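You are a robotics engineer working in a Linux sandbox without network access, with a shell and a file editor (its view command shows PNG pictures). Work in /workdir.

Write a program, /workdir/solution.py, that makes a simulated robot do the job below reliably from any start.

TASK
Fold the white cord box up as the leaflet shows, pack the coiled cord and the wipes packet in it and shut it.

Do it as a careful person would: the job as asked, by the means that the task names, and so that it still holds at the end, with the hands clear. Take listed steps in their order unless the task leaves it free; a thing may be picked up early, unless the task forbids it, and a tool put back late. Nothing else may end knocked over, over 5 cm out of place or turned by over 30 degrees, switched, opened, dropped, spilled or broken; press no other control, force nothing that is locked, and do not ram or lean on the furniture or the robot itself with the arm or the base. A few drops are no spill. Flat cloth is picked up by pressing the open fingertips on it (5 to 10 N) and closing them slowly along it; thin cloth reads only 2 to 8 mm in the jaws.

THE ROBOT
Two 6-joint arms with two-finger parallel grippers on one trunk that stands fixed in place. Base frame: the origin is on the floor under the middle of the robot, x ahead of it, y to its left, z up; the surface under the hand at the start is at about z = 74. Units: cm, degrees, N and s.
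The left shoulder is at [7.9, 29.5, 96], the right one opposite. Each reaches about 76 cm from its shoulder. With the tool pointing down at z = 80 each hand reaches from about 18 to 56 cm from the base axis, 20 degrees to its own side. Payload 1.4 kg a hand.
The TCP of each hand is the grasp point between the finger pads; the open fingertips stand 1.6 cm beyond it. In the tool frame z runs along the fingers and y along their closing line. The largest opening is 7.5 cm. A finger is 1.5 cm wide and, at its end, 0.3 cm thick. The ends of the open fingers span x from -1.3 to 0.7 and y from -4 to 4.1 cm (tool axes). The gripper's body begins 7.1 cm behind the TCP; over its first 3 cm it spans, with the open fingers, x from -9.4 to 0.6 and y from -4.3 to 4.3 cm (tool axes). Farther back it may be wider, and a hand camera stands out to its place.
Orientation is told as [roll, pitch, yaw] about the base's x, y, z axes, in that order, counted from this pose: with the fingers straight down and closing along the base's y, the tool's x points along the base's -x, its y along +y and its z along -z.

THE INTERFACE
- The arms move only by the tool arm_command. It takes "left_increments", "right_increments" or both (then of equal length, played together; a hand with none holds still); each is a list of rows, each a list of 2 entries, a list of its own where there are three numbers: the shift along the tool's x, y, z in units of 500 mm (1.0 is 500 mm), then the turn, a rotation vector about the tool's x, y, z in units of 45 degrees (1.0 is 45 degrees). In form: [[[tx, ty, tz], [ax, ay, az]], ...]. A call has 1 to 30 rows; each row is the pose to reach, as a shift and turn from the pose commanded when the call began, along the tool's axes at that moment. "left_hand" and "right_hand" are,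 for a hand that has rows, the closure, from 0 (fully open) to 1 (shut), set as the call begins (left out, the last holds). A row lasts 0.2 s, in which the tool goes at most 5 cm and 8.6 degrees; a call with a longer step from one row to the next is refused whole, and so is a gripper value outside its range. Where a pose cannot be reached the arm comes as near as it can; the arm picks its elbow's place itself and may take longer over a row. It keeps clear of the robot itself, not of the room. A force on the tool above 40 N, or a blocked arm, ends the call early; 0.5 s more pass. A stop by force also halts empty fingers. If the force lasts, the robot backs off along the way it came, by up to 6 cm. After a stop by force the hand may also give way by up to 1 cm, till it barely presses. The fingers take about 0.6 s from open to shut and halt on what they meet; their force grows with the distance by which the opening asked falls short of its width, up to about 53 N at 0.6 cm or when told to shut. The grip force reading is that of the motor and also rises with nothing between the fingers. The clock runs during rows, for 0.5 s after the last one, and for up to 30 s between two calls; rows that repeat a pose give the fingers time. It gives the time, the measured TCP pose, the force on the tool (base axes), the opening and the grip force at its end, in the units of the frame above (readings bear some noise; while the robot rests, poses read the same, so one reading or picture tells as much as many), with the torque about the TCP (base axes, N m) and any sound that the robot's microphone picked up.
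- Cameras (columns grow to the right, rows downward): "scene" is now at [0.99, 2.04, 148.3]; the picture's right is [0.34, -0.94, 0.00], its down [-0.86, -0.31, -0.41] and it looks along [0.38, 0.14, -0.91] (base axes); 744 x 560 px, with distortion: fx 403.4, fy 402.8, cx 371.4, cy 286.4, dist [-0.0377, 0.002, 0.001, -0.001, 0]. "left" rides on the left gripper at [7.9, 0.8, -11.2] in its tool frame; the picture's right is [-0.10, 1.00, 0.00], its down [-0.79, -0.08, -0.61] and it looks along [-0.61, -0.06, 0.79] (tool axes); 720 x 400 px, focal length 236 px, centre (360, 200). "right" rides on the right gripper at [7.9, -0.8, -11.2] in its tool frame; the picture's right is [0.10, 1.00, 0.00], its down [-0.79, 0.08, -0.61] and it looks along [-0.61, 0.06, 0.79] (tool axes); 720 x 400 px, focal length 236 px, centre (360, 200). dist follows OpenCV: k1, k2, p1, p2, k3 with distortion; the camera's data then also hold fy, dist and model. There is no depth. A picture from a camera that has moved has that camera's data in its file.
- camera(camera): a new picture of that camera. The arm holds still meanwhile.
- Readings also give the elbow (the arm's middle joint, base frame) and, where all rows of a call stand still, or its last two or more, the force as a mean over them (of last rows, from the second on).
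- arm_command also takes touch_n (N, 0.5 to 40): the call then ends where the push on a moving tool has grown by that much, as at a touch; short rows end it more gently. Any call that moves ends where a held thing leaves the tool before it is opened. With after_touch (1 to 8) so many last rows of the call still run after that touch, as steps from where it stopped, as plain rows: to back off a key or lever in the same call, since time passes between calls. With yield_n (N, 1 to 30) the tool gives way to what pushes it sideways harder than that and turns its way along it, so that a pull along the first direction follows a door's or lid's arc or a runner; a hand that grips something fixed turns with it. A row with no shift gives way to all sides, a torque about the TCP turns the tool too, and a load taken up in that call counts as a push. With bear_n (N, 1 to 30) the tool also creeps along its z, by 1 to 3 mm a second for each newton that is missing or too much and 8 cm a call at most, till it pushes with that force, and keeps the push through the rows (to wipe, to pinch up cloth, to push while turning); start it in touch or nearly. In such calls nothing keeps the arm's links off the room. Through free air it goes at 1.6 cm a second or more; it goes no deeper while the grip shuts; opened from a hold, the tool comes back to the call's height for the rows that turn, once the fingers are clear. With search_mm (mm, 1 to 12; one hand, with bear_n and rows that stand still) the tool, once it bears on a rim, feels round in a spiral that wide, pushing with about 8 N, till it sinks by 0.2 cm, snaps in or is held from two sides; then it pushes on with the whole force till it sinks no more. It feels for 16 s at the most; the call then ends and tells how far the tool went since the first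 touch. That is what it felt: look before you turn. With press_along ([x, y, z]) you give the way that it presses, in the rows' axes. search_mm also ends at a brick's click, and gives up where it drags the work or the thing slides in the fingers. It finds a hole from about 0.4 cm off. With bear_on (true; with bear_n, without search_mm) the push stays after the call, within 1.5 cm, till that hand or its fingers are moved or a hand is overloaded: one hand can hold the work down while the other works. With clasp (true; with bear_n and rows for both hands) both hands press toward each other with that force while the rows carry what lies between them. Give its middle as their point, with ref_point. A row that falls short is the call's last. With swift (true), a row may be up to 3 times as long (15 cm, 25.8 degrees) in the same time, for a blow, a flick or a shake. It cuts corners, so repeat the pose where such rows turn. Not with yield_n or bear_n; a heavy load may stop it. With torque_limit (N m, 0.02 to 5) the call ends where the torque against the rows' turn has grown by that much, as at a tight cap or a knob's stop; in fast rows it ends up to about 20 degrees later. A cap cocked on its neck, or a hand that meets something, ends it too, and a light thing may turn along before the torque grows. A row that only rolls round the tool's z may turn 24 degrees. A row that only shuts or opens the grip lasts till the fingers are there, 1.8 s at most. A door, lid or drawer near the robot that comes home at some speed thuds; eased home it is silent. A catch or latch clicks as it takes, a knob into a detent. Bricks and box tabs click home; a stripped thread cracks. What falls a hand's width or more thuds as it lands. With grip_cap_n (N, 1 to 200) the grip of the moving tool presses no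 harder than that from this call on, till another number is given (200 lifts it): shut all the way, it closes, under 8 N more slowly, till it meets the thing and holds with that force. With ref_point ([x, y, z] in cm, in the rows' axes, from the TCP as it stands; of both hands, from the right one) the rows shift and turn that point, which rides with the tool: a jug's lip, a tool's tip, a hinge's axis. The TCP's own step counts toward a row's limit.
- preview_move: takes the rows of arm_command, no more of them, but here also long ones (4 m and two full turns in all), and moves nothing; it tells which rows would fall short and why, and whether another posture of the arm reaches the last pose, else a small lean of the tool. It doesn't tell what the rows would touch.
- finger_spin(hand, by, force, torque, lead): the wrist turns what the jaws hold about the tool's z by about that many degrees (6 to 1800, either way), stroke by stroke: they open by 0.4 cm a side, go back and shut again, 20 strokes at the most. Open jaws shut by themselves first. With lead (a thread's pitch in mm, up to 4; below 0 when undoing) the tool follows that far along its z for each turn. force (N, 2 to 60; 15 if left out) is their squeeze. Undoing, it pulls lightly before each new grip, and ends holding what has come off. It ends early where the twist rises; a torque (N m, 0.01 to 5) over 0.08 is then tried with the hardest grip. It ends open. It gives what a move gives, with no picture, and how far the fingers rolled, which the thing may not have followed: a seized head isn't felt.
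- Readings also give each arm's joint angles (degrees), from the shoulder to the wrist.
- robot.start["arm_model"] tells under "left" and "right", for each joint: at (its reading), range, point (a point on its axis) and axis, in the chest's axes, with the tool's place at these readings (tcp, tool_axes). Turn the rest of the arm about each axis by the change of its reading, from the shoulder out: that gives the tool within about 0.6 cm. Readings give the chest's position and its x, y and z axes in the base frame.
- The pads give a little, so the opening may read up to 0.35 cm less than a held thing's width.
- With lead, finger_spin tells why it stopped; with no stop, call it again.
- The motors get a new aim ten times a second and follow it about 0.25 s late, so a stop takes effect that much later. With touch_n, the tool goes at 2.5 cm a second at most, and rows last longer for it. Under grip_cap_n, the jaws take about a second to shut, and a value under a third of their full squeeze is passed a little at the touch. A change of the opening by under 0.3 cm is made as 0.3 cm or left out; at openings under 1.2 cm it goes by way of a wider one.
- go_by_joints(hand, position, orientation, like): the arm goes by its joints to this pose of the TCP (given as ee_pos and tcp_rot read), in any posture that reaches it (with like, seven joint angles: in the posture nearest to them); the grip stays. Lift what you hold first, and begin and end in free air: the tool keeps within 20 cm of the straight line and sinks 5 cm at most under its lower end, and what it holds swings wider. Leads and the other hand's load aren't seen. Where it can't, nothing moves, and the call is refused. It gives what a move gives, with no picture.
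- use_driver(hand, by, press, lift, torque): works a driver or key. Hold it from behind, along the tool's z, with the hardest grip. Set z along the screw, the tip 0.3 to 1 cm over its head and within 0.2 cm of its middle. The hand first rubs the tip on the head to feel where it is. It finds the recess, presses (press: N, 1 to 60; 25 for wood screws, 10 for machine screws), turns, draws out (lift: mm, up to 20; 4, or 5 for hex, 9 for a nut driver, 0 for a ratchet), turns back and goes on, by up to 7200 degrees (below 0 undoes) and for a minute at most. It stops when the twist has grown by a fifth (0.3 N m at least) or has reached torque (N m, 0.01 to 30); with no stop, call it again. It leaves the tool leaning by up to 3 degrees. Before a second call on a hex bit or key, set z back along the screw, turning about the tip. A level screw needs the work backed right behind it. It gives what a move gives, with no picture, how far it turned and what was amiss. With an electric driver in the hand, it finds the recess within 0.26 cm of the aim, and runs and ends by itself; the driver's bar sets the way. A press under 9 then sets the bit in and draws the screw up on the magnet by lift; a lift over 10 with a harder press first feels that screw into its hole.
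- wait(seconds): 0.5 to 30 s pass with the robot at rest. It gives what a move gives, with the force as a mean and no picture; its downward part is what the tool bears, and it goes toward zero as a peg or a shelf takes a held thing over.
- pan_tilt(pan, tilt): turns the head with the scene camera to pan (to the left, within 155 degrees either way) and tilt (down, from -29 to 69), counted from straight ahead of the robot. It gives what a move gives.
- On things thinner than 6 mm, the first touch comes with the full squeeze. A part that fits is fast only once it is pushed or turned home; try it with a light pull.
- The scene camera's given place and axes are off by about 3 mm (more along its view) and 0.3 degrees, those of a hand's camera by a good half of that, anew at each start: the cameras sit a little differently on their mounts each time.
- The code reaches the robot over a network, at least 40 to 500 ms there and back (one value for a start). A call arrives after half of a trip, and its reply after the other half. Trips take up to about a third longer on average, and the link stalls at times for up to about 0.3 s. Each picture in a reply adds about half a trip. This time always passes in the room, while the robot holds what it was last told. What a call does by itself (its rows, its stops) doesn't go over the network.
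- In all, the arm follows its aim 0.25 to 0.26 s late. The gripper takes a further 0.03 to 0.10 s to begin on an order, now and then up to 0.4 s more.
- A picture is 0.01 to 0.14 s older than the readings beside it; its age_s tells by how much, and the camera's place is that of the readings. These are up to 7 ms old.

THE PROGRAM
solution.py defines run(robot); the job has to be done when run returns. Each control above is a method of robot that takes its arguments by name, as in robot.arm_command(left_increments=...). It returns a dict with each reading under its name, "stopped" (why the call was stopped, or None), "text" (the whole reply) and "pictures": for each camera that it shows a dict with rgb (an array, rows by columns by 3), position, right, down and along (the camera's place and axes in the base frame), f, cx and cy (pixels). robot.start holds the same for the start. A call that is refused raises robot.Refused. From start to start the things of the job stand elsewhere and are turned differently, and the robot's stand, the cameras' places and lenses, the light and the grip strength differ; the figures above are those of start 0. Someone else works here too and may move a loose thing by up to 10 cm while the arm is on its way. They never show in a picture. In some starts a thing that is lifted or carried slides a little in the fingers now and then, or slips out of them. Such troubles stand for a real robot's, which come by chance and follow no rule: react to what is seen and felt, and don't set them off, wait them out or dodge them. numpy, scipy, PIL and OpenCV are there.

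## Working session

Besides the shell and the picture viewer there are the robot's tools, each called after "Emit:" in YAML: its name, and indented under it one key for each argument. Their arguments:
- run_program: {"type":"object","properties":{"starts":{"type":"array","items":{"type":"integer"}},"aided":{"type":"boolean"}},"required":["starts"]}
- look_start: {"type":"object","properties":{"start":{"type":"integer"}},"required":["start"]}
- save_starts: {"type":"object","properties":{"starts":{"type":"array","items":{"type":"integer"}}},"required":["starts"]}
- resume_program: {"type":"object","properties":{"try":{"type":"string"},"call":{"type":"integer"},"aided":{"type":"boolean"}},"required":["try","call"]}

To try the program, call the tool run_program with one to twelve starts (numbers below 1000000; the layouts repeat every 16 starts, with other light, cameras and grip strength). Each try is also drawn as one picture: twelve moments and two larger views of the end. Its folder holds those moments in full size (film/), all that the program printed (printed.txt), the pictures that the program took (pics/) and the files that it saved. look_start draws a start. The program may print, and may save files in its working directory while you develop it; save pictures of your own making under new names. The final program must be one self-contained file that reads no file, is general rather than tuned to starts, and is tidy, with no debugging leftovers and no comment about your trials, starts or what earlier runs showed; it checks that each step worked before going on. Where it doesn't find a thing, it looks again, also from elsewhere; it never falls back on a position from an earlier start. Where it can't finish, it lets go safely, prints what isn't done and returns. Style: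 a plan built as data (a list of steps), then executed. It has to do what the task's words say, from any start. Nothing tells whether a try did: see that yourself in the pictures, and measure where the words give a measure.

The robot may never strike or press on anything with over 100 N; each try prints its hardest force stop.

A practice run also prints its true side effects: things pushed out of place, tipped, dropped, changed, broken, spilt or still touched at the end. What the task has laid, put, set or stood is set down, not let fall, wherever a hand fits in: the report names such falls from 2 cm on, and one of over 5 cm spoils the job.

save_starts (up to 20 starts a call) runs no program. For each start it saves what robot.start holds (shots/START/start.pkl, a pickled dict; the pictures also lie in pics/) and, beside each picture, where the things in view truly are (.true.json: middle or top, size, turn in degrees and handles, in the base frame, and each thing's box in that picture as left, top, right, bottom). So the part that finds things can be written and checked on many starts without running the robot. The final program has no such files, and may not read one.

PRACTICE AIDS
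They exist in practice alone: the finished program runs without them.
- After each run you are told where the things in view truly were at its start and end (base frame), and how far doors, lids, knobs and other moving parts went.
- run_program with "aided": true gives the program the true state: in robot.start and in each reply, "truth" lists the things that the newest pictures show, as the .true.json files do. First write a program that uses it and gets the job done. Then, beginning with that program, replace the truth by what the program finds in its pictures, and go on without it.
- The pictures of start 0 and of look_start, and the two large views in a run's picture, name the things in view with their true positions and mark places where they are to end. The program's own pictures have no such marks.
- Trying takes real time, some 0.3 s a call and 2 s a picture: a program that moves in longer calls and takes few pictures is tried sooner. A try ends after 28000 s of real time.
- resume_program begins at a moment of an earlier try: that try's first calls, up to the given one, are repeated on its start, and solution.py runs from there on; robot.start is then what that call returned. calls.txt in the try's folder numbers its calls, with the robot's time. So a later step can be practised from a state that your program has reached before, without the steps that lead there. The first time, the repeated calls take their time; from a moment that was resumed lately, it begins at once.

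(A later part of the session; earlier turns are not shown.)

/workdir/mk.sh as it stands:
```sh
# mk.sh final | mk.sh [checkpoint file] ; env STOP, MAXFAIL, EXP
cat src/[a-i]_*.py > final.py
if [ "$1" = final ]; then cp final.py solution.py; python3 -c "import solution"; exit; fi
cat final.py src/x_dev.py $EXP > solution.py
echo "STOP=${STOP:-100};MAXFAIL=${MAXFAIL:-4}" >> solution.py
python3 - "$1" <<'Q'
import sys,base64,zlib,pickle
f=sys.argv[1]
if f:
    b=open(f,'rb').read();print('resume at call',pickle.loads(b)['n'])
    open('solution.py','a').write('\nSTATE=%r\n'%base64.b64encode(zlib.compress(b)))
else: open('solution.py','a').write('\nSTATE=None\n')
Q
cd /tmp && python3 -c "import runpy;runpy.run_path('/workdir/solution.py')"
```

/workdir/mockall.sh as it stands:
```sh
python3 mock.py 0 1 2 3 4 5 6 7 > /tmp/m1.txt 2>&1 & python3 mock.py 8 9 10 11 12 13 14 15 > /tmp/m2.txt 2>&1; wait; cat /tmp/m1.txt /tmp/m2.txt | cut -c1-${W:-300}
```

```bash
cd /workdir; cat runs/085_start38/log.txt | cut -c1-200 | sed 's/shut_lid:[0-9]*>//; s/Ls[0-9]* Rs[0-9]* \(L[bf][0-9]* R[bf][0-9]* \)*//' | sed -n 1,60p
```

```text
==== step 19 shut the lid call 727 t 350
728 LOC 37.6 4.5 y84.7 F89 T82 I97 B84 D79 Lw89 Rw90 P93 || Ls90 Lb89 Rb89 B85 D76 Lw89 Rw89 P90 | 37.4 5.0 74.2 y84.7 t0 C(39.8 5.0 75.1 y154 t0) W(32.2 5.4 75.2 y86 t0)
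729 tuck_flap>approach:988  r(-4.0 7.8 8.3) e(-0.5 0.8 -0.7) p(0 0 0) w0.00 | F89 T95 I84 B85 D76 Lw89 Rw89 P90 | 37.4 5.0 74.2 y84.5 t0
730 LOC 37.5 4.5 y84.7 F89 T82 I97 B84 D78 Lw89 Rw90 P92 || Ls90 Rs90 Lb89 Rb89 F89 T95 I84 B85 D76 Lw89 Rw89 P90 | 37.4 5.0 74.2 y84.5 t0 C(39.8 5.0 75.1 y154 t0) W(32.2
731 tuck_flap:1320  r(-3.9 6.3 5.6) e(-0.4 0.4 -0.4) p(0 0 0) w0.00 | F89 T95 I84 B85 D76 Lw89 Rw89 P90 | 37.4 5.0 74.2 y84.5 t0
732 tuck_flap:1321  r(-3.4 5.6 5.9) e(0.1 -0.2 -0.1) p(0 0 0) w0.00 | F89 T95 I84 B85 D76 Lw89 Rw89 P90 | 37.4 5.0 74.2 y84.5 t0
733 tuck_flap:1321  r(-3.3 6.0 5.8) e(0.2 0.2 -0.2) p(0 0 0) w0.00 | F89 T95 I84 B85 D76 Lw89 Rw89 P90 | 37.4 5.0 74.2 y84.5 t0
734 tuck_flap:1321  r(-3.0 5.6 6.3) e(0.5 -0.2 0.3) p(0 0 0) w0.00 | F89 T95 I84 B85 D76 Lw89 Rw89 P90 | 37.4 5.0 74.2 y84.5 t0
735 tuck_flap:1321  r(-3.3 5.8 6.1) e(0.2 -0.1 0.1) p(0 0 0) w0.00 | F89 T95 I84 B85 D76 Lw89 Rw89 P90 | 37.4 5.0 74.2 y84.5 t0
736 tuck_flap:1321  r(-3.7 6.0 5.8) e(-0.2 0.2 -0.2) p(0 0 0) w0.00 | F89 T95 I84 B85 D76 Lw89 Rw89 P90 | 37.4 5.0 74.2 y84.5 t0
737 tuck_flap:1322  r(-3.8 6.0 4.9) e(-0.3 0.2 -0.2) p(0 0 -8) w0.00 | F89 T95 I84 B85 D76 Lw89 Rw89 P90 | 37.4 5.0 74.1 y84.5 t0
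738 tuck_flap:1337  l(0.0 -3.7 7.6) e(0.0 -0.1 0.1) p(0 0 0) w4.22 | F89 T95 I84 B85 D76 Lw89 Rw89 P90 | 37.4 5.0 74.1 y84.5 t0
739 tuck_flap:1339  l(0.0 -3.3 7.3) e(0.0 -0.3 0.0) p(0 0 0) w4.22 | F89 T95 I84 B85 D76 Lw89 Rw89 P90 | 37.4 5.0 74.1 y84.5 t0
740 tuck_flap:1343  l(-0.0 -3.4 7.4) e(-0.0 0.1 0.8) p(0 0 0) w3.15 | F89 T95 I84 B85 D76 Lw89 Rw89 P90 | 37.4 5.0 74.1 y84.5 t0
741 tuck_flap:1343  l(0.2 -3.3 7.2) e(0.2 0.2 0.7) p(-0 0 -3) w3.15 | F89 T95 I84 B85 D76 Lw89 Rw89 P90 | 37.4 5.0 74.1 y84.5 t0
742 tuck_flap:1343  l(0.0 -3.5 7.2) e(0.0 -0.0 0.6) p(-0 0 -5) w3.15 | F89 T95 I84 B85 D76 Lw89 Rw89 P90 | 37.4 5.0 74.1 y84.5 t0
743 tuck_flap:1343  l(0.2 -3.4 7.1) e(0.2 0.1 0.6) p(-0 0 -8) w3.15 | F89 T95 I84 B85 D76 Lw89 Rw89 P90 | 37.4 5.0 74.1 y84.5 t0
744 tuck_flap:1343  l(0.0 -3.5 7.0) e(0.0 -0.0 0.5) p(-1 0 -10) w3.17 | F89 T95 I84 B85 D76 Lw89 Rw89 P90 | 37.4 5.0 74.1 y84.5 t0
   SHORT 745 time: 1411.4 / left_ee_pos: [36.62, 0.26, 82.29] / left_tcp_rot: [20.5, -3.0, -0.7] / left_ft_force: [-5.7, 7.4, 10.5] / left_ft_torque: [-0.02, 0.01, -0.12] / left_gripper_width: 3.21 / 
745 tuck_flap:1343  l(0.1 -3.6 7.0) e(0.1 0.1 0.8) p(-1 0 -10) w3.21 | F89 T95 I84 B85 D76 Lw89 Rw89 P90 | 37.4 5.0 74.1 y84.5 t0
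## Could not shut the lid: a move was cut short: left hand out of reach, approached as far as the arm can: row 2 (row 2: the arm would meet the other arm; short by 0.3 cm and 1.0 degrees).
   SHORT 746 time: 1412.5 / left_ee_pos: [36.67, 0.24, 82.31] / left_tcp_rot: [20.9, -3.1, -0.7] / left_ft_force: [4.7, -5.4, 14.4] / left_ft_torque: [0.12, 0.15, -0.05] / left_gripper_width: 3.21 / l
746 let_go:1631  l(0.1 -3.6 7.0) e(0.1 -0.0 0.0) p(0 0 0) w3.21 r(-3.8 6.0 4.9) e(-0.0 -0.0 -0.0) p(0 0 0) w0.00 | F90 T95 I84 B85 D76 Lw89 Rw89 P90 | 37.4 5.0 74.1 y84.5 t0
## Could not let go: a move was cut short: right hand out of reach, approached as far as the arm can: row 1 (row 1: the arm would meet the other arm; short by 2.0 cm and 4.0 degrees).
747 let_go:1643  l(0.3 -2.9 6.3) e(0.2 0.7 -0.7) p(0 0 0) w6.67 | F89 T95 I84 B85 D76 Lw89 Rw89 P90 | 37.4 5.0 74.3 y84.5 t2
748 let_go:1644>withdraw>retreat:957  l(-0.0 -2.9 7.0) e(-0.1 3.3 -6.5) p(0 0 0) w6.71 | F89 T95 I84 B85 D76 Lw89 Rw89 P90 | 37.3 5.0 74.2 y84.3 t0
749 let_go:1644>withdraw>retreat:957  r(-4.8 13.1 5.6) e(-1.0 1.2 -3.0) p(0 0 0) w0.00 | F89 T95 I84 B85 D76 Lw89 Rw89 P90 | 37.3 5.0 74.2 y84.3 t0
750 aside:982>rise>retreat:957  l(0.1 -7.0 15.8) e(0.0 -0.8 -3.2) p(0 0 0) w6.71 | F89 T95 I84 B85 D76 Lw89 Rw89 P90 | 37.3 5.0 74.2 y84.3 t0
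751 let_go:1645>aside:984  l(-10.9 28.9 19.5) e(-0.6 -0.8 -4.8) p(0 0 0) w6.71 r(-5.2 38.8 25.2) e(-1.3 -1.2 0.9) p(0 0 0) w0.00 | T95 B85 D76 Lw89 Rw89 P90 | 37.3 5.0 74.2 y84.4 t
==== end 19 False Ls90 Lb89 Rb89 B85 D76 Lw89 Rw89 P90 | 37.3 5.0 74.2 y84.3 t0 C(39.8 5.0 75.1 y154 t0) W(32.1 5.4 75.2 y86 t0)
##   at call 753 Ls90 Lb89 Rb89 B85 D76 Lw89 Rw89 P90 | 37.3 5.0 74.2 y84.3 t0
==== step 19 shut the lid call 753 t 397
754 LOC 37.6 4.5 y84.7 F89 T82 I97 B83 D79 Lw89 Rw90 P92 || Ls90 Lb89 Rb89 B85 D76 Lw89 Rw89 P90 | 37.3 5.0 74.2 y84.3 t0 C(39.8 5.0 75.1 y154 t0) W(32.1 5.4 75.2 y86 t0)
755 tuck_flap>approach:988  r(-4.8 7.8 7.7) e(-1.3 0.8 -1.3) p(0 0 0) w0.00 | F89 T95 I84 B85 D76 Lw89 Rw89 P90 | 37.3 5.0 74.2 y84.3 t0
756 LOC 37.5 4.5 y84.6 F89 T82 I97 B84 D78 Lw89 Rw90 P92 || Ls90 Rs90 Lb89 Rb89 F89 T95 I84 B85 D76 Lw89 Rw89 P90 | 37.3 5.0 74.2 y84.3 t0 C(39.8 5.0 75.1 y154 t0) W(32.1
757 tuck_flap:1320  r(-4.0 5.8 5.9) e(-0.5 -0.0 -0.1) p(0 0 0) w0.00 | F89 T95 I84 B85 D76 Lw89 Rw89 P90 | 37.3 5.0 74.2 y84.3 t0
758 tuck_flap:1321  r(-3.4 5.7 6.0) e(0.1 -0.1 0.0) p(0 0 0) w0.00 | F89 T95 I84 B85 D76 Lw89 Rw89 P90 | 37.3 5.0 74.2 y84.3 t0
759 tuck_flap:1321  r(-3.5 6.0 5.9) e(-0.0 0.1 -0.1) p(0 0 0) w0.00 | F89 T95 I84 B85 D76 Lw89 Rw89 P90 | 37.3 5.0 74.2 y84.3 t0
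760 tuck_flap:1321  r(-3.4 5.7 6.1) e(0.1 -0.1 0.1) p(0 0 0) w0.00 | F89 T95 I84 B85 D76 Lw89 Rw89 P90 | 37.3 5.0 74.2 y84.3 t0
761 tuck_flap:1321  r(-3.5 6.0 5.9) e(-0.0 0.1 -0.1) p(0 0 0) w0.00 | F89 T95 I84 B85 D76 Lw89 Rw89 P90 | 37.3 5.0 74.2 y84.3 t0
762 tuck_flap:1321  r(-3.6 5.8 5.9) e(-0.1 -0.1 -0.1) p(0 0 0) w0.00 | F89 T95 I84 B85 D76 Lw89 Rw89 P90 | 37.3 5.0 74.2 y84.3 t0
763 tuck_flap:1322  r(-3.5 5.8 4.9) e(0.0 -0.1 -0.2) p(0 0 -8) w0.00 | F89 T95 I84 B85 D76 Lw89 Rw89 P90 | 37.4 5.0 74.1 y84.4 t0
764 tuck_flap:1337  l(-0.1 -3.4 7.9) e(-0.1 0.2 0.4) p(0 0 0) w4.22 | F89 T95 I84 B85 D73 Lw89 Rw89 P73 | 37.4 5.0 74.1 y84.5 t0
765 tuck_flap:1338  l(-0.0 -3.4 7.8) e(-0.0 0.2 0.3) p(0 0 0) w4.22 | F89 T95 I84 B85 D74 Lw89 Rw89 P72 | 37.4 5.0 74.1 y84.5 t0
766 tuck_flap:1338  l(0.0 -3.2 7.9) e(0.0 0.4 0.4) p(0 0 0) w4.22 | F89 T95 I84 B85 D74 Lw89 Rw89 P72 | 37.4 5.0 74.1 y84.5 t0
767 tuck_flap:1338  l(-0.1 -3.4 7.8) e(-0.1 0.2 0.3) p(0 0 0) w4.22 | F89 T95 I84 B85 D74 Lw89 Rw89 P72 | 37.4 5.0 74.1 y84.5 t0
768 tuck_flap:1338  l(-0.0 -3.2 7.8) e(-0.0 0.4 0.3) p(0 0 0) w4.22 | F89 T95 I84 B85 D74 Lw89 Rw89 P72 | 37.4 5.0 74.1 y84.5 t0
769 tuck_flap:1338  l(-0.2 -3.4 7.8) e(-0.2 0.2 0.3) p(0 0 0) w4.22 | F89 T95 I84 B85 D74 Lw89 Rw89 P72 | 37.4 5.0 74.1 y84.5 t0
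770 tuck_flap:1339  l(-0.0 -3.5 7.8) e(-0.0 -0.6 0.5) p(0 0 0) w4.22 | F90 T95 I84 B85 D74 Lw89 Rw89 P71 | 37.4 5.0 74.1 y84.5 t0
771 tuck_flap:1343  l(0.0 -3.6 8.0) e(0.0 -0.1 1.4) p(0 0 0) w3.15 | F90 T95 I84 B85 D74 Lw89 Rw88 P80 | 37.4 5.0 74.1 y84.5 t0
772 tuck_flap:1343  l(0.2 -3.4 7.8) e(0.2 0.1 1.2) p(-0 1 -4) w3.15 | F89 T95 I84 B85 D74 Lw89 Rw88 P80 | 37.4 5.0 74.1 y84.5 t0
773 tuck_flap:1343  l(0.1 -3.6 7.7) e(0.1 -0.2 1.1) p(-0 1 -8) w3.17 | F89 T95 I84 B85 D74 Lw89 Rw88 P80 | 37.4 5.0 74.1 y84.3 t0
774 tuck_flap:1343  l(0.1 -3.5 7.6) e(0.1 0.0 1.0) p(-1 1 -10) w3.17 | F89 T95 I84 B85 D74 Lw89 Rw88 P80 | 37.4 5.0 74.1 y84.3 t0
775 tuck_flap:1343  l(0.2 -3.6 7.6) e(0.2 -0.1 1.0) p(-1 1 -10) w3.19 | F89 T95 I84 B85 D74 Lw89 Rw88 P80 | 37.4 5.0 74.1 y84.3 t0
   SHORT 776 time: 1456.8 / left_ee_pos: [36.75, 0.33, 82.95] / left_tcp_rot: [17.9, -3.3, -0.2] / left_ft_force: [5.6, -5.5, 19.6] / left_ft_torque: [0.32, 0.15, -0.08] / left_gripper_width: 3.19 / l
776 tuck_flap:1343  l(0.2 -3.6 7.6) e(0.2 0.1 1.4) p(-1 1 -10) w3.19 | F89 T95 I84 B85 D74 Lw89 Rw88 P80 | 37.4 5.0 74.1 y84.1 t0
## Could not shut the lid: a move was cut short: left hand out of reach, approached as far as the arm can: row 1 (row 1: the arm would meet the other arm; short by 0.9 cm and 2.0 degrees).
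   SHORT 777 time: 1457.8 / left_ee_pos: [36.76, 0.36, 82.94] / left_tcp_rot: [17.9, -3.3, -0.2] / left_ft_force: [-2.7, 2.7, 17.5] / left_ft_torque: [0.16, 0.04, -0.01] / left_gripper_width: 3.19 / l
777 let_go:1631  l(0.2 -3.5 7.6) e(-0.0 0.0 -0.0) p(0 0 0) w3.19 r(-3.4 5.7 4.8) e(0.0 0.0 0.0) p(0 0 0) w0.00 | F89 T95 I84 B85 D74 Lw89 Rw88 P80 | 37.4 5.0 74.1 y84.1 t0
## Could not let go: a move was cut short: right hand out of reach, approached as far as the arm can: row 1 (row 1: the arm would meet the other arm; short by 3.4 cm and 7.0 degrees).
```

```bash
cd /workdir && bash mk.sh && timeout 500 bash mockall.sh 2>&1 | tail -40
```

```text
0 419 3306 7s c->[46 45] w->[ 53 -22] carry->[33  0] 0 c->[37  4] w->[29  4] {3: 0.6} Y {3: 52, 15: 42, 16: 42, 19: 41}
1 418 3251 4s c->[47 42] w->[ 53 -27] carry->[33  0] 0 c->[37  4] w->[29  4] {} Y {15: 41, 19: 41}
2 418 3258 4s c->[47 42] w->[ 53 -22] carry->[33  0] -0 c->[37  4] w->[29  4] {} Y {15: 42, 19: 41}
3 418 3228 4s c->[47 42] w->[ 53 -22] carry->[33  0] 0 c->[37  4] w->[29  4] {} Y {15: 42, 19: 41}
4 418 3245 4s c->[47 42] w->[ 53 -22] carry->[33  0] -0 c->[37  4] w->[29  4] {} Y {15: 42, 19: 41}
5 418 3232 4s c->[47 42] w->[ 53 -20] carry->[33  3] 0 c->[37  4] w->[29  4] {} Y {15: 42, 19: 41}
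6 419 3271 4s c->[47 42] w->[ 55 -25] carry->[36  0] 0 c->[41  6] w->[33  5] {} Y {15: 42, 19: 42}
7 418 3235 4s c->[47 42] w->[ 53 -22] carry->[33  0] 0 c->[37  4] w->[29  4] {} Y {15: 42, 19: 41}
8 418 3252 4s c->[47 42] w->[ 53 -21] carry->[33  2] -0 c->[37  4] w->[29  4] {} Y {15: 41, 19: 41}
9 418 3262 5s c->[47 42] w->[ 53 -20] carry->[33  3] -0 c->[37  4] w->[29  4] {3: 0.6} Y {15: 41, 19: 41}
10 418 3245 4s c->[47 42] w->[ 53 -28] carry->[33  0] -0 c->[37  4] w->[29  4] {} Y {15: 41, 19: 41}
11 418 3237 4s c->[47 42] w->[ 53 -22] carry->[33  0] 0 c->[37  4] w->[29  4] {} Y {0: 41, 15: 41, 19: 41}
12 418 3235 4s c->[47 42] w->[ 53 -22] carry->[33  0] -0 c->[37  4] w->[29  4] {} Y {15: 41, 19: 41}
13 410 3129 4s c->[47 42] w->[ 53 -22] c->[37  4] w->[29  4] {} Y {0: 45, 15: 42, 19: 41}
14 418 3235 4s c->[47 42] w->[ 53 -22] carry->[33  0] -0 c->[37  4] w->[29  4] {} Y {15: 41, 19: 41}
15 418 3235 4s c->[47 42] w->[ 53 -22] carry->[33  0] -0 c->[37  4] w->[29  4] {} Y {15: 42, 19: 41}
```

```bash
cd /workdir && cat src/h_pack.py src/i_plan.py
```

```text
# ---------------------------------------------------------------- carrying and packing

SIGHTS = (((2, 6, 10), (0, 0, 0)), ((6, 10, 5), (-35, 0, 0)), ((-2, 9, 4.5), (-25, -10, -40)),
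          ((2, 2, 4.5), (-20, 0, 30)), ((-2, 3, 4.5), (-10, -15, 0)), ((8, 6, 4.5), (-10, -20, -20)))
STEEP_SIGHTS = (((-1, 12, 6), (-55, 0, 0)), ((-3, 6, 4), (0, 0, 45)), ((1, 7, 4), (0, 0, -90)), ((1, 5, 4), (0, 0, -150)))
CLASPS = (4.0, -4.5)                        # where along its sides the flat blank may be clasped


class Thing:
    """What goes in the box: which hand takes it, where and how (in its own frame), and its place in the box."""

    def __init__(self, side, tip, pitch, opening, width, leeway, half_size, shows, parking, packed):
        self.side, self.tip, self.pitch = side, tip, pitch
        self.opening, self.width, self.leeway = opening, width, leeway      # to take it, holding it, and more to leave it
        self.footprint = np.array([(x, y, 0) for x in (-1, 0, 1) for y in (-1, 0, 1)]) * (*half_size, 0)
        self.shows = shows                                                  # square cm of its colour, at the least
        self.parking, self.packed = parking, packed


THINGS = {
    "cord": Thing("left", (0, -CORD_RADIUS, 0.3), 0, 4.0, CORD_WALL, 1.0, (4.2, 4.2), 15, (47, 42), flat_pose(0.6, -2.9, 180, CARD)),
    "wipes": Thing("right", (0, 0, 0.45), -10, 6.5, WIPES_SIZE[1], 0.5, (3.5, 3.3), 2, (52, -22),
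                   pose((-0.3, 5.0, 2 * CARD), turn((1, 0, 0), 9))),
}
CORD_LIMIT = -3.25                          # with its middle any nearer to the right side, the cord lies under the lid's wing


def working_places(table):
    """Where the box stands for each stage, so that it is on the mat and both hands reach it."""
    x = max(34, table.near + 7)
    return {"flat": flat_pose(np.clip(33, table.near + 4, table.far - 28), max(0, table.right + 21), 0, TABLE_Z),
            "sideways": flat_pose(x, -1, 90, TABLE_Z),
            "farther out": flat_pose(max(x, 43.5), -8, 97, TABLE_Z),
            "packing": flat_pose(x, 3.85 + 0.3 * (x - 34), 90 - 1.3 * (x - 34), TABLE_Z)}


class Job(Folder):
    """Lays out the work, moves the box between its working places, and packs it."""

    def __init__(self, robot):
        super().__init__(robot)
        self.table = None
        self.places = {}
        self.loose = list(THINGS)
        self.taken_from = None              # (hand, tool pose) while the cord or the wipes are held

    def survey(self):
        self.rig.move({side: [Spot(ASIDE[side])] for side in HANDS}, step=4)
        self.locate()
        self.rig.camera_lift += camera_lift(self.view, self.box)
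        self.locate()
        self.table = Table(self.view, self.box)
        self.places = working_places(self.table)
        for name in THINGS:
            self.find(name)

    def sight_hand(self, side, sights):
        """The arm's readings are some degrees off: learn by how much from the hand's pictures of the flat blank."""
        self.locate()
        before, arm = self.box, self.rig.arms[side]
        frame = flat_pose(*np.clip(self.box[:2, 3], (35, -3), (41, 6)), 0, TABLE_Z) @ mirror(side)
        known, served = len(arm.sightings), 0
        for tip, angles in sights:
            tool = self.leant(side, frame @ finger_pose(tip, rpy(*angles)) @ mirror(side), 20)
            if tool is not None:
                self.follow(side, [tool], grips={side: 7.5}, step=4, swing=8)
                served += self.rig.sight(side, self.box, {})
        self.aside()
        self.locate()
        if not close_to(before, self.box, 0.2, 0.5):
            del arm.sightings[known:]
            raise Failure("the blank has been moved")
        expect(served >= len(sights) - 2, "the %s hand's camera does not make out the blank" % side)

    # ------------------------------------------------------------ the box

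    def arrange(self, place):
        """See that the box stands at a working place, with nothing lying in the way of the work to come."""
        goal = self.places[place]
        for _ in range(7):
            self.locate()
            if any(self.clear_away(name, place) for name in self.loose):
                continue
            if close_to(self.box, goal, 2.0, 4.5):
                return
            if self.angles.get("right side", 0) < 45:
                self.carry_blank(goal)
            elif self.angles.get("inner wall", 0) < 70:
                self.slide_box(goal, self.side_grip(0), 3.5, 200)
            else:
                self.slide_box(goal, self.front_grip(), 4, 20)
            self.aside()
        raise Failure("the box does not come to its working place")

    def way(self, start, goal):
        """The box's poses from one place to another, kept off the leaflet."""
        way = between(start, goal, 0.8, 2)
        ends = [max(corners[:, 0].max() for corners in panel_corners(box, self.angles)) for box in [start] + way]
        far = max(self.table.far - 1, ends[0], ends[-1])
        return [pose((min(0, far - end), 0, 0)) @ box for box, end in zip(way, ends[1:])]

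    def carry_blank(self, goal):
        """Clasp the flat blank by two opposite edges and carry it as far toward the goal as the hands reach."""
        def grip(side, box, clasp, gap, height):
            twist = -0.4 * SIGN[side] * heading(box)
            return mirror(side) @ finger_pose((clasp, 13.27 + gap, height), lean(-5, 0, twist)) @ mirror(side)

        def fits(box, clasp):
            tools = {side: box @ grip(side, box, clasp, 0, 1.2) for side in HANDS}
            return all(self.leant(side, shift @ tool, 20) is not None for side, tool in tools.items() for shift in (np.eye(4), nearer))

        def clasping(side, box, gap, height):
            """At all heights the hand leans as it must at the lowest."""
            rotation = self.within_reach(side, nearer @ box @ grip(side, box, clasp, 0, 1.2))[:3, :3]
            return self.within_reach(side, finger_pose(apply(box @ grip(side, box, clasp, gap, height), (0, 0, TIP)), rotation))

        def go(spots, **options):
            """spots: (the blank's pose, gap, height, inward push, downward push)"""
            self.rig.move({side: [Spot(clasping(side, box, gap, height), box[:3, :3] @ (0, -SIGN[side] * inward, -downward))
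                                  for box, gap, height, inward, downward in spots] for side in HANDS}, **options)
        nearer = pose((-1.5, 0, -1.5))
        abreast = pose((0, goal[1, 3] - self.box[1, 3], 0)) @ self.box
        ways = self.way(self.box, goal), self.way(self.box, abreast) + self.way(abreast, goal)
        choices = [(clasp, list(takewhile(lambda box: fits(box, clasp), [self.box] + way))) for clasp in CLASPS for way in ways]
        choices = [(clasp, way) for clasp, way in choices if len(way) > 1]
        expect(choices, "the hands cannot clasp the blank where it lies")
        clasp, way = min(choices, key=lambda choice: len(between(choice[1][-1], goal, 0.8, 2)))
        self.approach({side: [grip(side, self.box, clasp, 1, 7)] for side in HANDS}, 0)
        start, end = self.box, way[-1]
        go([(start, 1, 1.5, 0, 0)])
        self.rig.settle(*HANDS)
        go([(start, 0.7, -0.1, 0, 3), (start, 0, -0.1, 8, 3), (start, 0, 1.2, 8, 0)], step=0.4)
        go([(box, 0, 1.2, 8, 0) for box in way[1:]])
        go([(end, 0, 0.3, 8, 0), (end, 0.3, 0.3, 0, 0), (end, 1, 0.6, 0, 0)], step=0.4)
        self.box = end

    def slide_box(self, goal, grip, opening, force):
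        self.take_wall("right", grip, opening, force)
        self.follow("right", [self.within_reach("right", up(0.35) @ box @ grip) for box in [self.box] + self.way(self.box, goal)])
        self.follow("right", [self.within_reach("right", goal @ grip)])
        self.rig.grip("right", opening - 0.5, grip_cap_n=200)
        self.box = goal

    # ------------------------------------------------------------ the cord and the wipes

    def spot_thing(self, name, view, lift=0.0):
        """The thing's pose in a view, turned to suit the hand that takes it; or None."""
        found = find_cord(view, lift) if name == "cord" else find_wipes(view, self.table.cells, lift)
        return found if found is None or -85 < heading(found) < 95 else found @ flat_pose(0, 0, 180)

    def find(self, name):
        """Look in the last picture, then through the hands, then with the head turned."""
        views = chain([self.view], map(self.rig.hand_view, HANDS), map(self.rig.scene_view, HEAD_TURNS[::-1]))
        found = next((found for found in (self.spot_thing(name, view) for view in views) if found is not None), None)
        expect(found is not None, "the %s cannot be seen" % name)
        return found

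    def clear_away(self, name, place):
        """Move a thing out of the space that the card and the hands will sweep. Tells if it had to be moved."""
        thing, lying, boxes = THINGS[name], self.find(name), [self.box]
        for goal in [place] + ["sideways"] * (place == "flat"):
            boxes += self.way(boxes[-1], self.places[goal])
        hands = apply(self.places["flat"], [(-20, 29, 0), (13, 29, 0), (13, -29, 0), (-20, -29, 0)])
        swept = on_map([hands] + [corners for box in boxes[::2] for corners in panel_corners(box, self.angles)])
        bare = find_mat(self.view) | self.table.verge | (np.linalg.norm(MAP - lying[:3, 3], axis=2) < 6.5)
        room = np.minimum(distance_to(swept | (MAP[..., 0] < 29)), distance_to(~bare) + bare)
        sites = MAP[np.linalg.norm(MAP[..., :2] - thing.parking, axis=2) < 22]
        sites = sites[np.linalg.norm(sites[:, :2] - self.rig.arms[thing.side].points[0, :2], axis=1) < 49.5]
        clearances = np.minimum(look_up(room, sites[:, None] + thing.footprint).min(axis=1), 3.5)
        best = np.argmax(clearances - 0.03 * np.linalg.norm(sites[:, :2] - thing.parking, axis=1))
        if look_up(room, apply(lying, thing.footprint)).min() > min(1.5, clearances[best] - 1):
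            return False
        grip = self.pick_up(name, lying, 0)
        self.put_down(name, pose(sites[best]) @ grip, thing.opening)
        return True

    def pick_up(self, name, lying, pitch):
        """Gives the tool's pose in the thing's frame."""
        thing = THINGS[name]
        side, grip = thing.side, finger_pose(thing.tip, lean(0, pitch))
        self.come_over(side, lying @ grip, grips={side: thing.opening})
        for _ in range(4):
            self.follow(side, [self.within_reach(side, up(7) @ lying @ grip)], step=3, swing=8)
            before, lying = lying, self.spot_thing(name, self.rig.hand_view(side))
            expect(lying is not None, "the %s no longer lie there" % name)
            if close_to(before, lying @ flat_pose(0, 0, 180), 2, 30):
                lying = lying @ flat_pose(0, 0, 180)
            if close_to(before, lying, 2, 30):
                break
        tool = self.within_reach(side, lying @ grip)
        self.follow(side, [self.within_reach(side, up(3) @ tool)])
        self.rig.settle(side)
        self.follow(side, [tool], step=1.0)
        self.rig.grip(side, 0, grip_cap_n=12)
        self.check_held(name)
        self.taken_from, self.rig.carrying = (side, tool), True
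        self.rise(side, 8)
        return inverse(lying) @ tool

    def check_held(self, name):
        thing = THINGS[name]
        expect(-0.6 < self.rig.arms[thing.side].width - thing.width < 0.6, "the hand does not hold the " + name)

    def put_down(self, name, tool, opening):
        side = THINGS[name].side
        self.come_over(side, tool)
        self.check_held(name)
        self.rig.settle(side)
        self.follow(side, [self.within_reach(side, tool)], step=1.0)
        self.release(side, opening)
        self.aside()

    def release(self, side, opening):
        self.taken_from, self.rig.carrying = None, False
        self.rig.grip(side, opening, grip_cap_n=200)
        self.rise(side)

    def is_packed(self, name):
        """Whether enough of the thing's colour shows over the box's floor, in the last picture or through a hand."""
        floor = on_map(panel_corners(self.box, {})[:1])
        return any(view.from_above(view.teal if name == "cord" else view.bluish, 1.8)[floor].sum() * CELL ** 2 > THINGS[name].shows
                   for view in chain([self.view], map(self.rig.hand_view, HANDS)))

    def pack(self, name):
        thing = THINGS[name]
        if name in self.loose:
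            self.loose.remove(name)
        elif self.is_packed(name):
            return
        grip = self.pick_up(name, self.find(name), thing.pitch)
        self.aside()
        self.check_held(name)
        self.locate()
        self.put_down(name, self.box @ thing.packed @ grip, thing.width + thing.leeway)
        self.locate()
        expect(self.is_packed(name), "the %s did not end in the box" % name)

    def cord_in_box(self):
        """Where the coil's middle lies in the box frame."""
        found = find_cord(self.view, CARD)
        expect(found is not None, "the cord cannot be seen")
        return (inverse(self.box) @ found)[:2, 3]

    def tidy_cord(self):
        """Leave room for the lid's wing: push the coil off the side wall with the shut fingers, from within."""
        u, v = self.cord_in_box()
        if v > CORD_LIMIT:
            return
        side, inner = "left", CORD_RADIUS - CORD_WALL / 2 - 0.6
        first, last = (self.box @ finger_pose((u, at, 0.8), lean(0, 0, 180)) for at in (v + 1, THINGS["cord"].packed[1, 3] + inner + 0.3))
        self.come_over(side, first, grips={side: 0})
        self.rig.settle(side)
        self.follow(side, [self.within_reach(side, tool) for tool in (first, last)], step=0.6)
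        self.rig.settle(side)
        self.aside()
        self.locate()
        expect(self.cord_in_box()[1] > CORD_LIMIT, "the cord lies against the side")

    def let_go(self):
        """After a failed step: put back what is carried, free the fingers, and take the hands aside."""
        pushing = [side for side, arm in self.rig.arms.items() if arm.push.any()]
        self.rig.start_over()
        if pushing:
            self.rig.move({side: [Spot(self.rig.target[side])] for side in pushing})
        if self.taken_from:
            side, tool = self.taken_from
            self.rig.carrying = False
            if self.rig.grip(side, 0) > 0.5:
                self.aside(side)
                self.come_over(side, tool)
                self.follow(side, [tool], step=1.0)
            self.release(side, min(7.5, self.rig.arms[side].width + 2))
        for side, arm in self.rig.arms.items():
            if tip_height(self.rig.target[side]) < 21:
                if arm.width > 0.08:
                    self.rig.grip(side, min(7.5, arm.width + 3.5), grip_cap_n=200)
                self.withdraw(side, 7)
        self.aside()

    def go_home(self, side):
        self.rig.go_home(side, ASIDE[side][:3, 3])


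# ---------------------------------------------------------------- the plan

ATTEMPTS = 4
PLAN = [
    # what is done, where the box has to stand for it, how, and with what
    ("find the blank, the cord and the wipes", None, Job.survey),
    ("gauge the left hand", None, Job.sight_hand, "left", SIGHTS),
    ("gauge the right hand", None, Job.sight_hand, "right", SIGHTS),
    ("gauge the left hand in steep poses", "flat", Job.sight_hand, "left", STEEP_SIGHTS),
    ("gauge the right hand in steep poses", "flat", Job.sight_hand, "right", STEEP_SIGHTS),
    ("fold up the right side", "flat", Job.fold_side, "right"),
    ("fold up the left side", "flat", Job.fold_side, "left"),
    ("fold in the right back ear", "flat", Job.fold_ear, "right", "back"),
    ("fold in the left back ear", "flat", Job.fold_ear, "left", "back"),
    ("fold in the left front ear", "sideways", Job.fold_ear, "left", "front"),
    ("fold in the right front ear", "sideways", Job.fold_ear, "right", "front"),
    ("roll the front wall over the ears till its tabs click", "sideways", Job.close_front),
    ("raise the back wall and the lid", "farther out", Job.raise_lid),
    ("fold the lid's right wing", "farther out", Job.fold_wing, "right"),
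    ("fold the lid's left wing", "farther out", Job.fold_wing, "left"),
    ("fold the lid's flap", "packing", Job.fold_flap),
    ("pack the cord", "packing", Job.pack, "cord"),
    ("pack the wipes", "packing", Job.pack, "wipes"),
    ("leave room for the lid's wings", "packing", Job.tidy_cord),
    ("shut the lid", "packing", Job.shut_lid),
]


def goes_through(job, words, action, *arguments):
    try:
        action(job, *arguments)
        return True
    except (Failure, job.rig.robot.Refused) as failure:
        print("Could not %s: %s." % (words, failure))
        return False


def attempt(job, words, place, action, *arguments):
    """Try a step once. Tells if it worked; if not, the hands have let go and stand aside."""
    if (place is None or goes_through(job, words, Job.arrange, place)) and goes_through(job, words, action, *arguments):
        job.guesses, job.rig.berth = [], BERTH
        return True
    any(goes_through(job, "let go", Job.let_go) for _ in range(ATTEMPTS))
    for side in HANDS:
        goes_through(job, "take the %s hand aside" % side, Job.go_home, side)
    return False


def execute(job, plan):
    for index, step in enumerate(plan):
        if not any(attempt(job, *step) for _ in range(ATTEMPTS)):
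            print("Not done: %s." % "; ".join(words for words, *_ in plan[index:]))
            return
    print("The box is folded, packed and shut.")


def run(robot):
    execute(Job(robot), PLAN)
```

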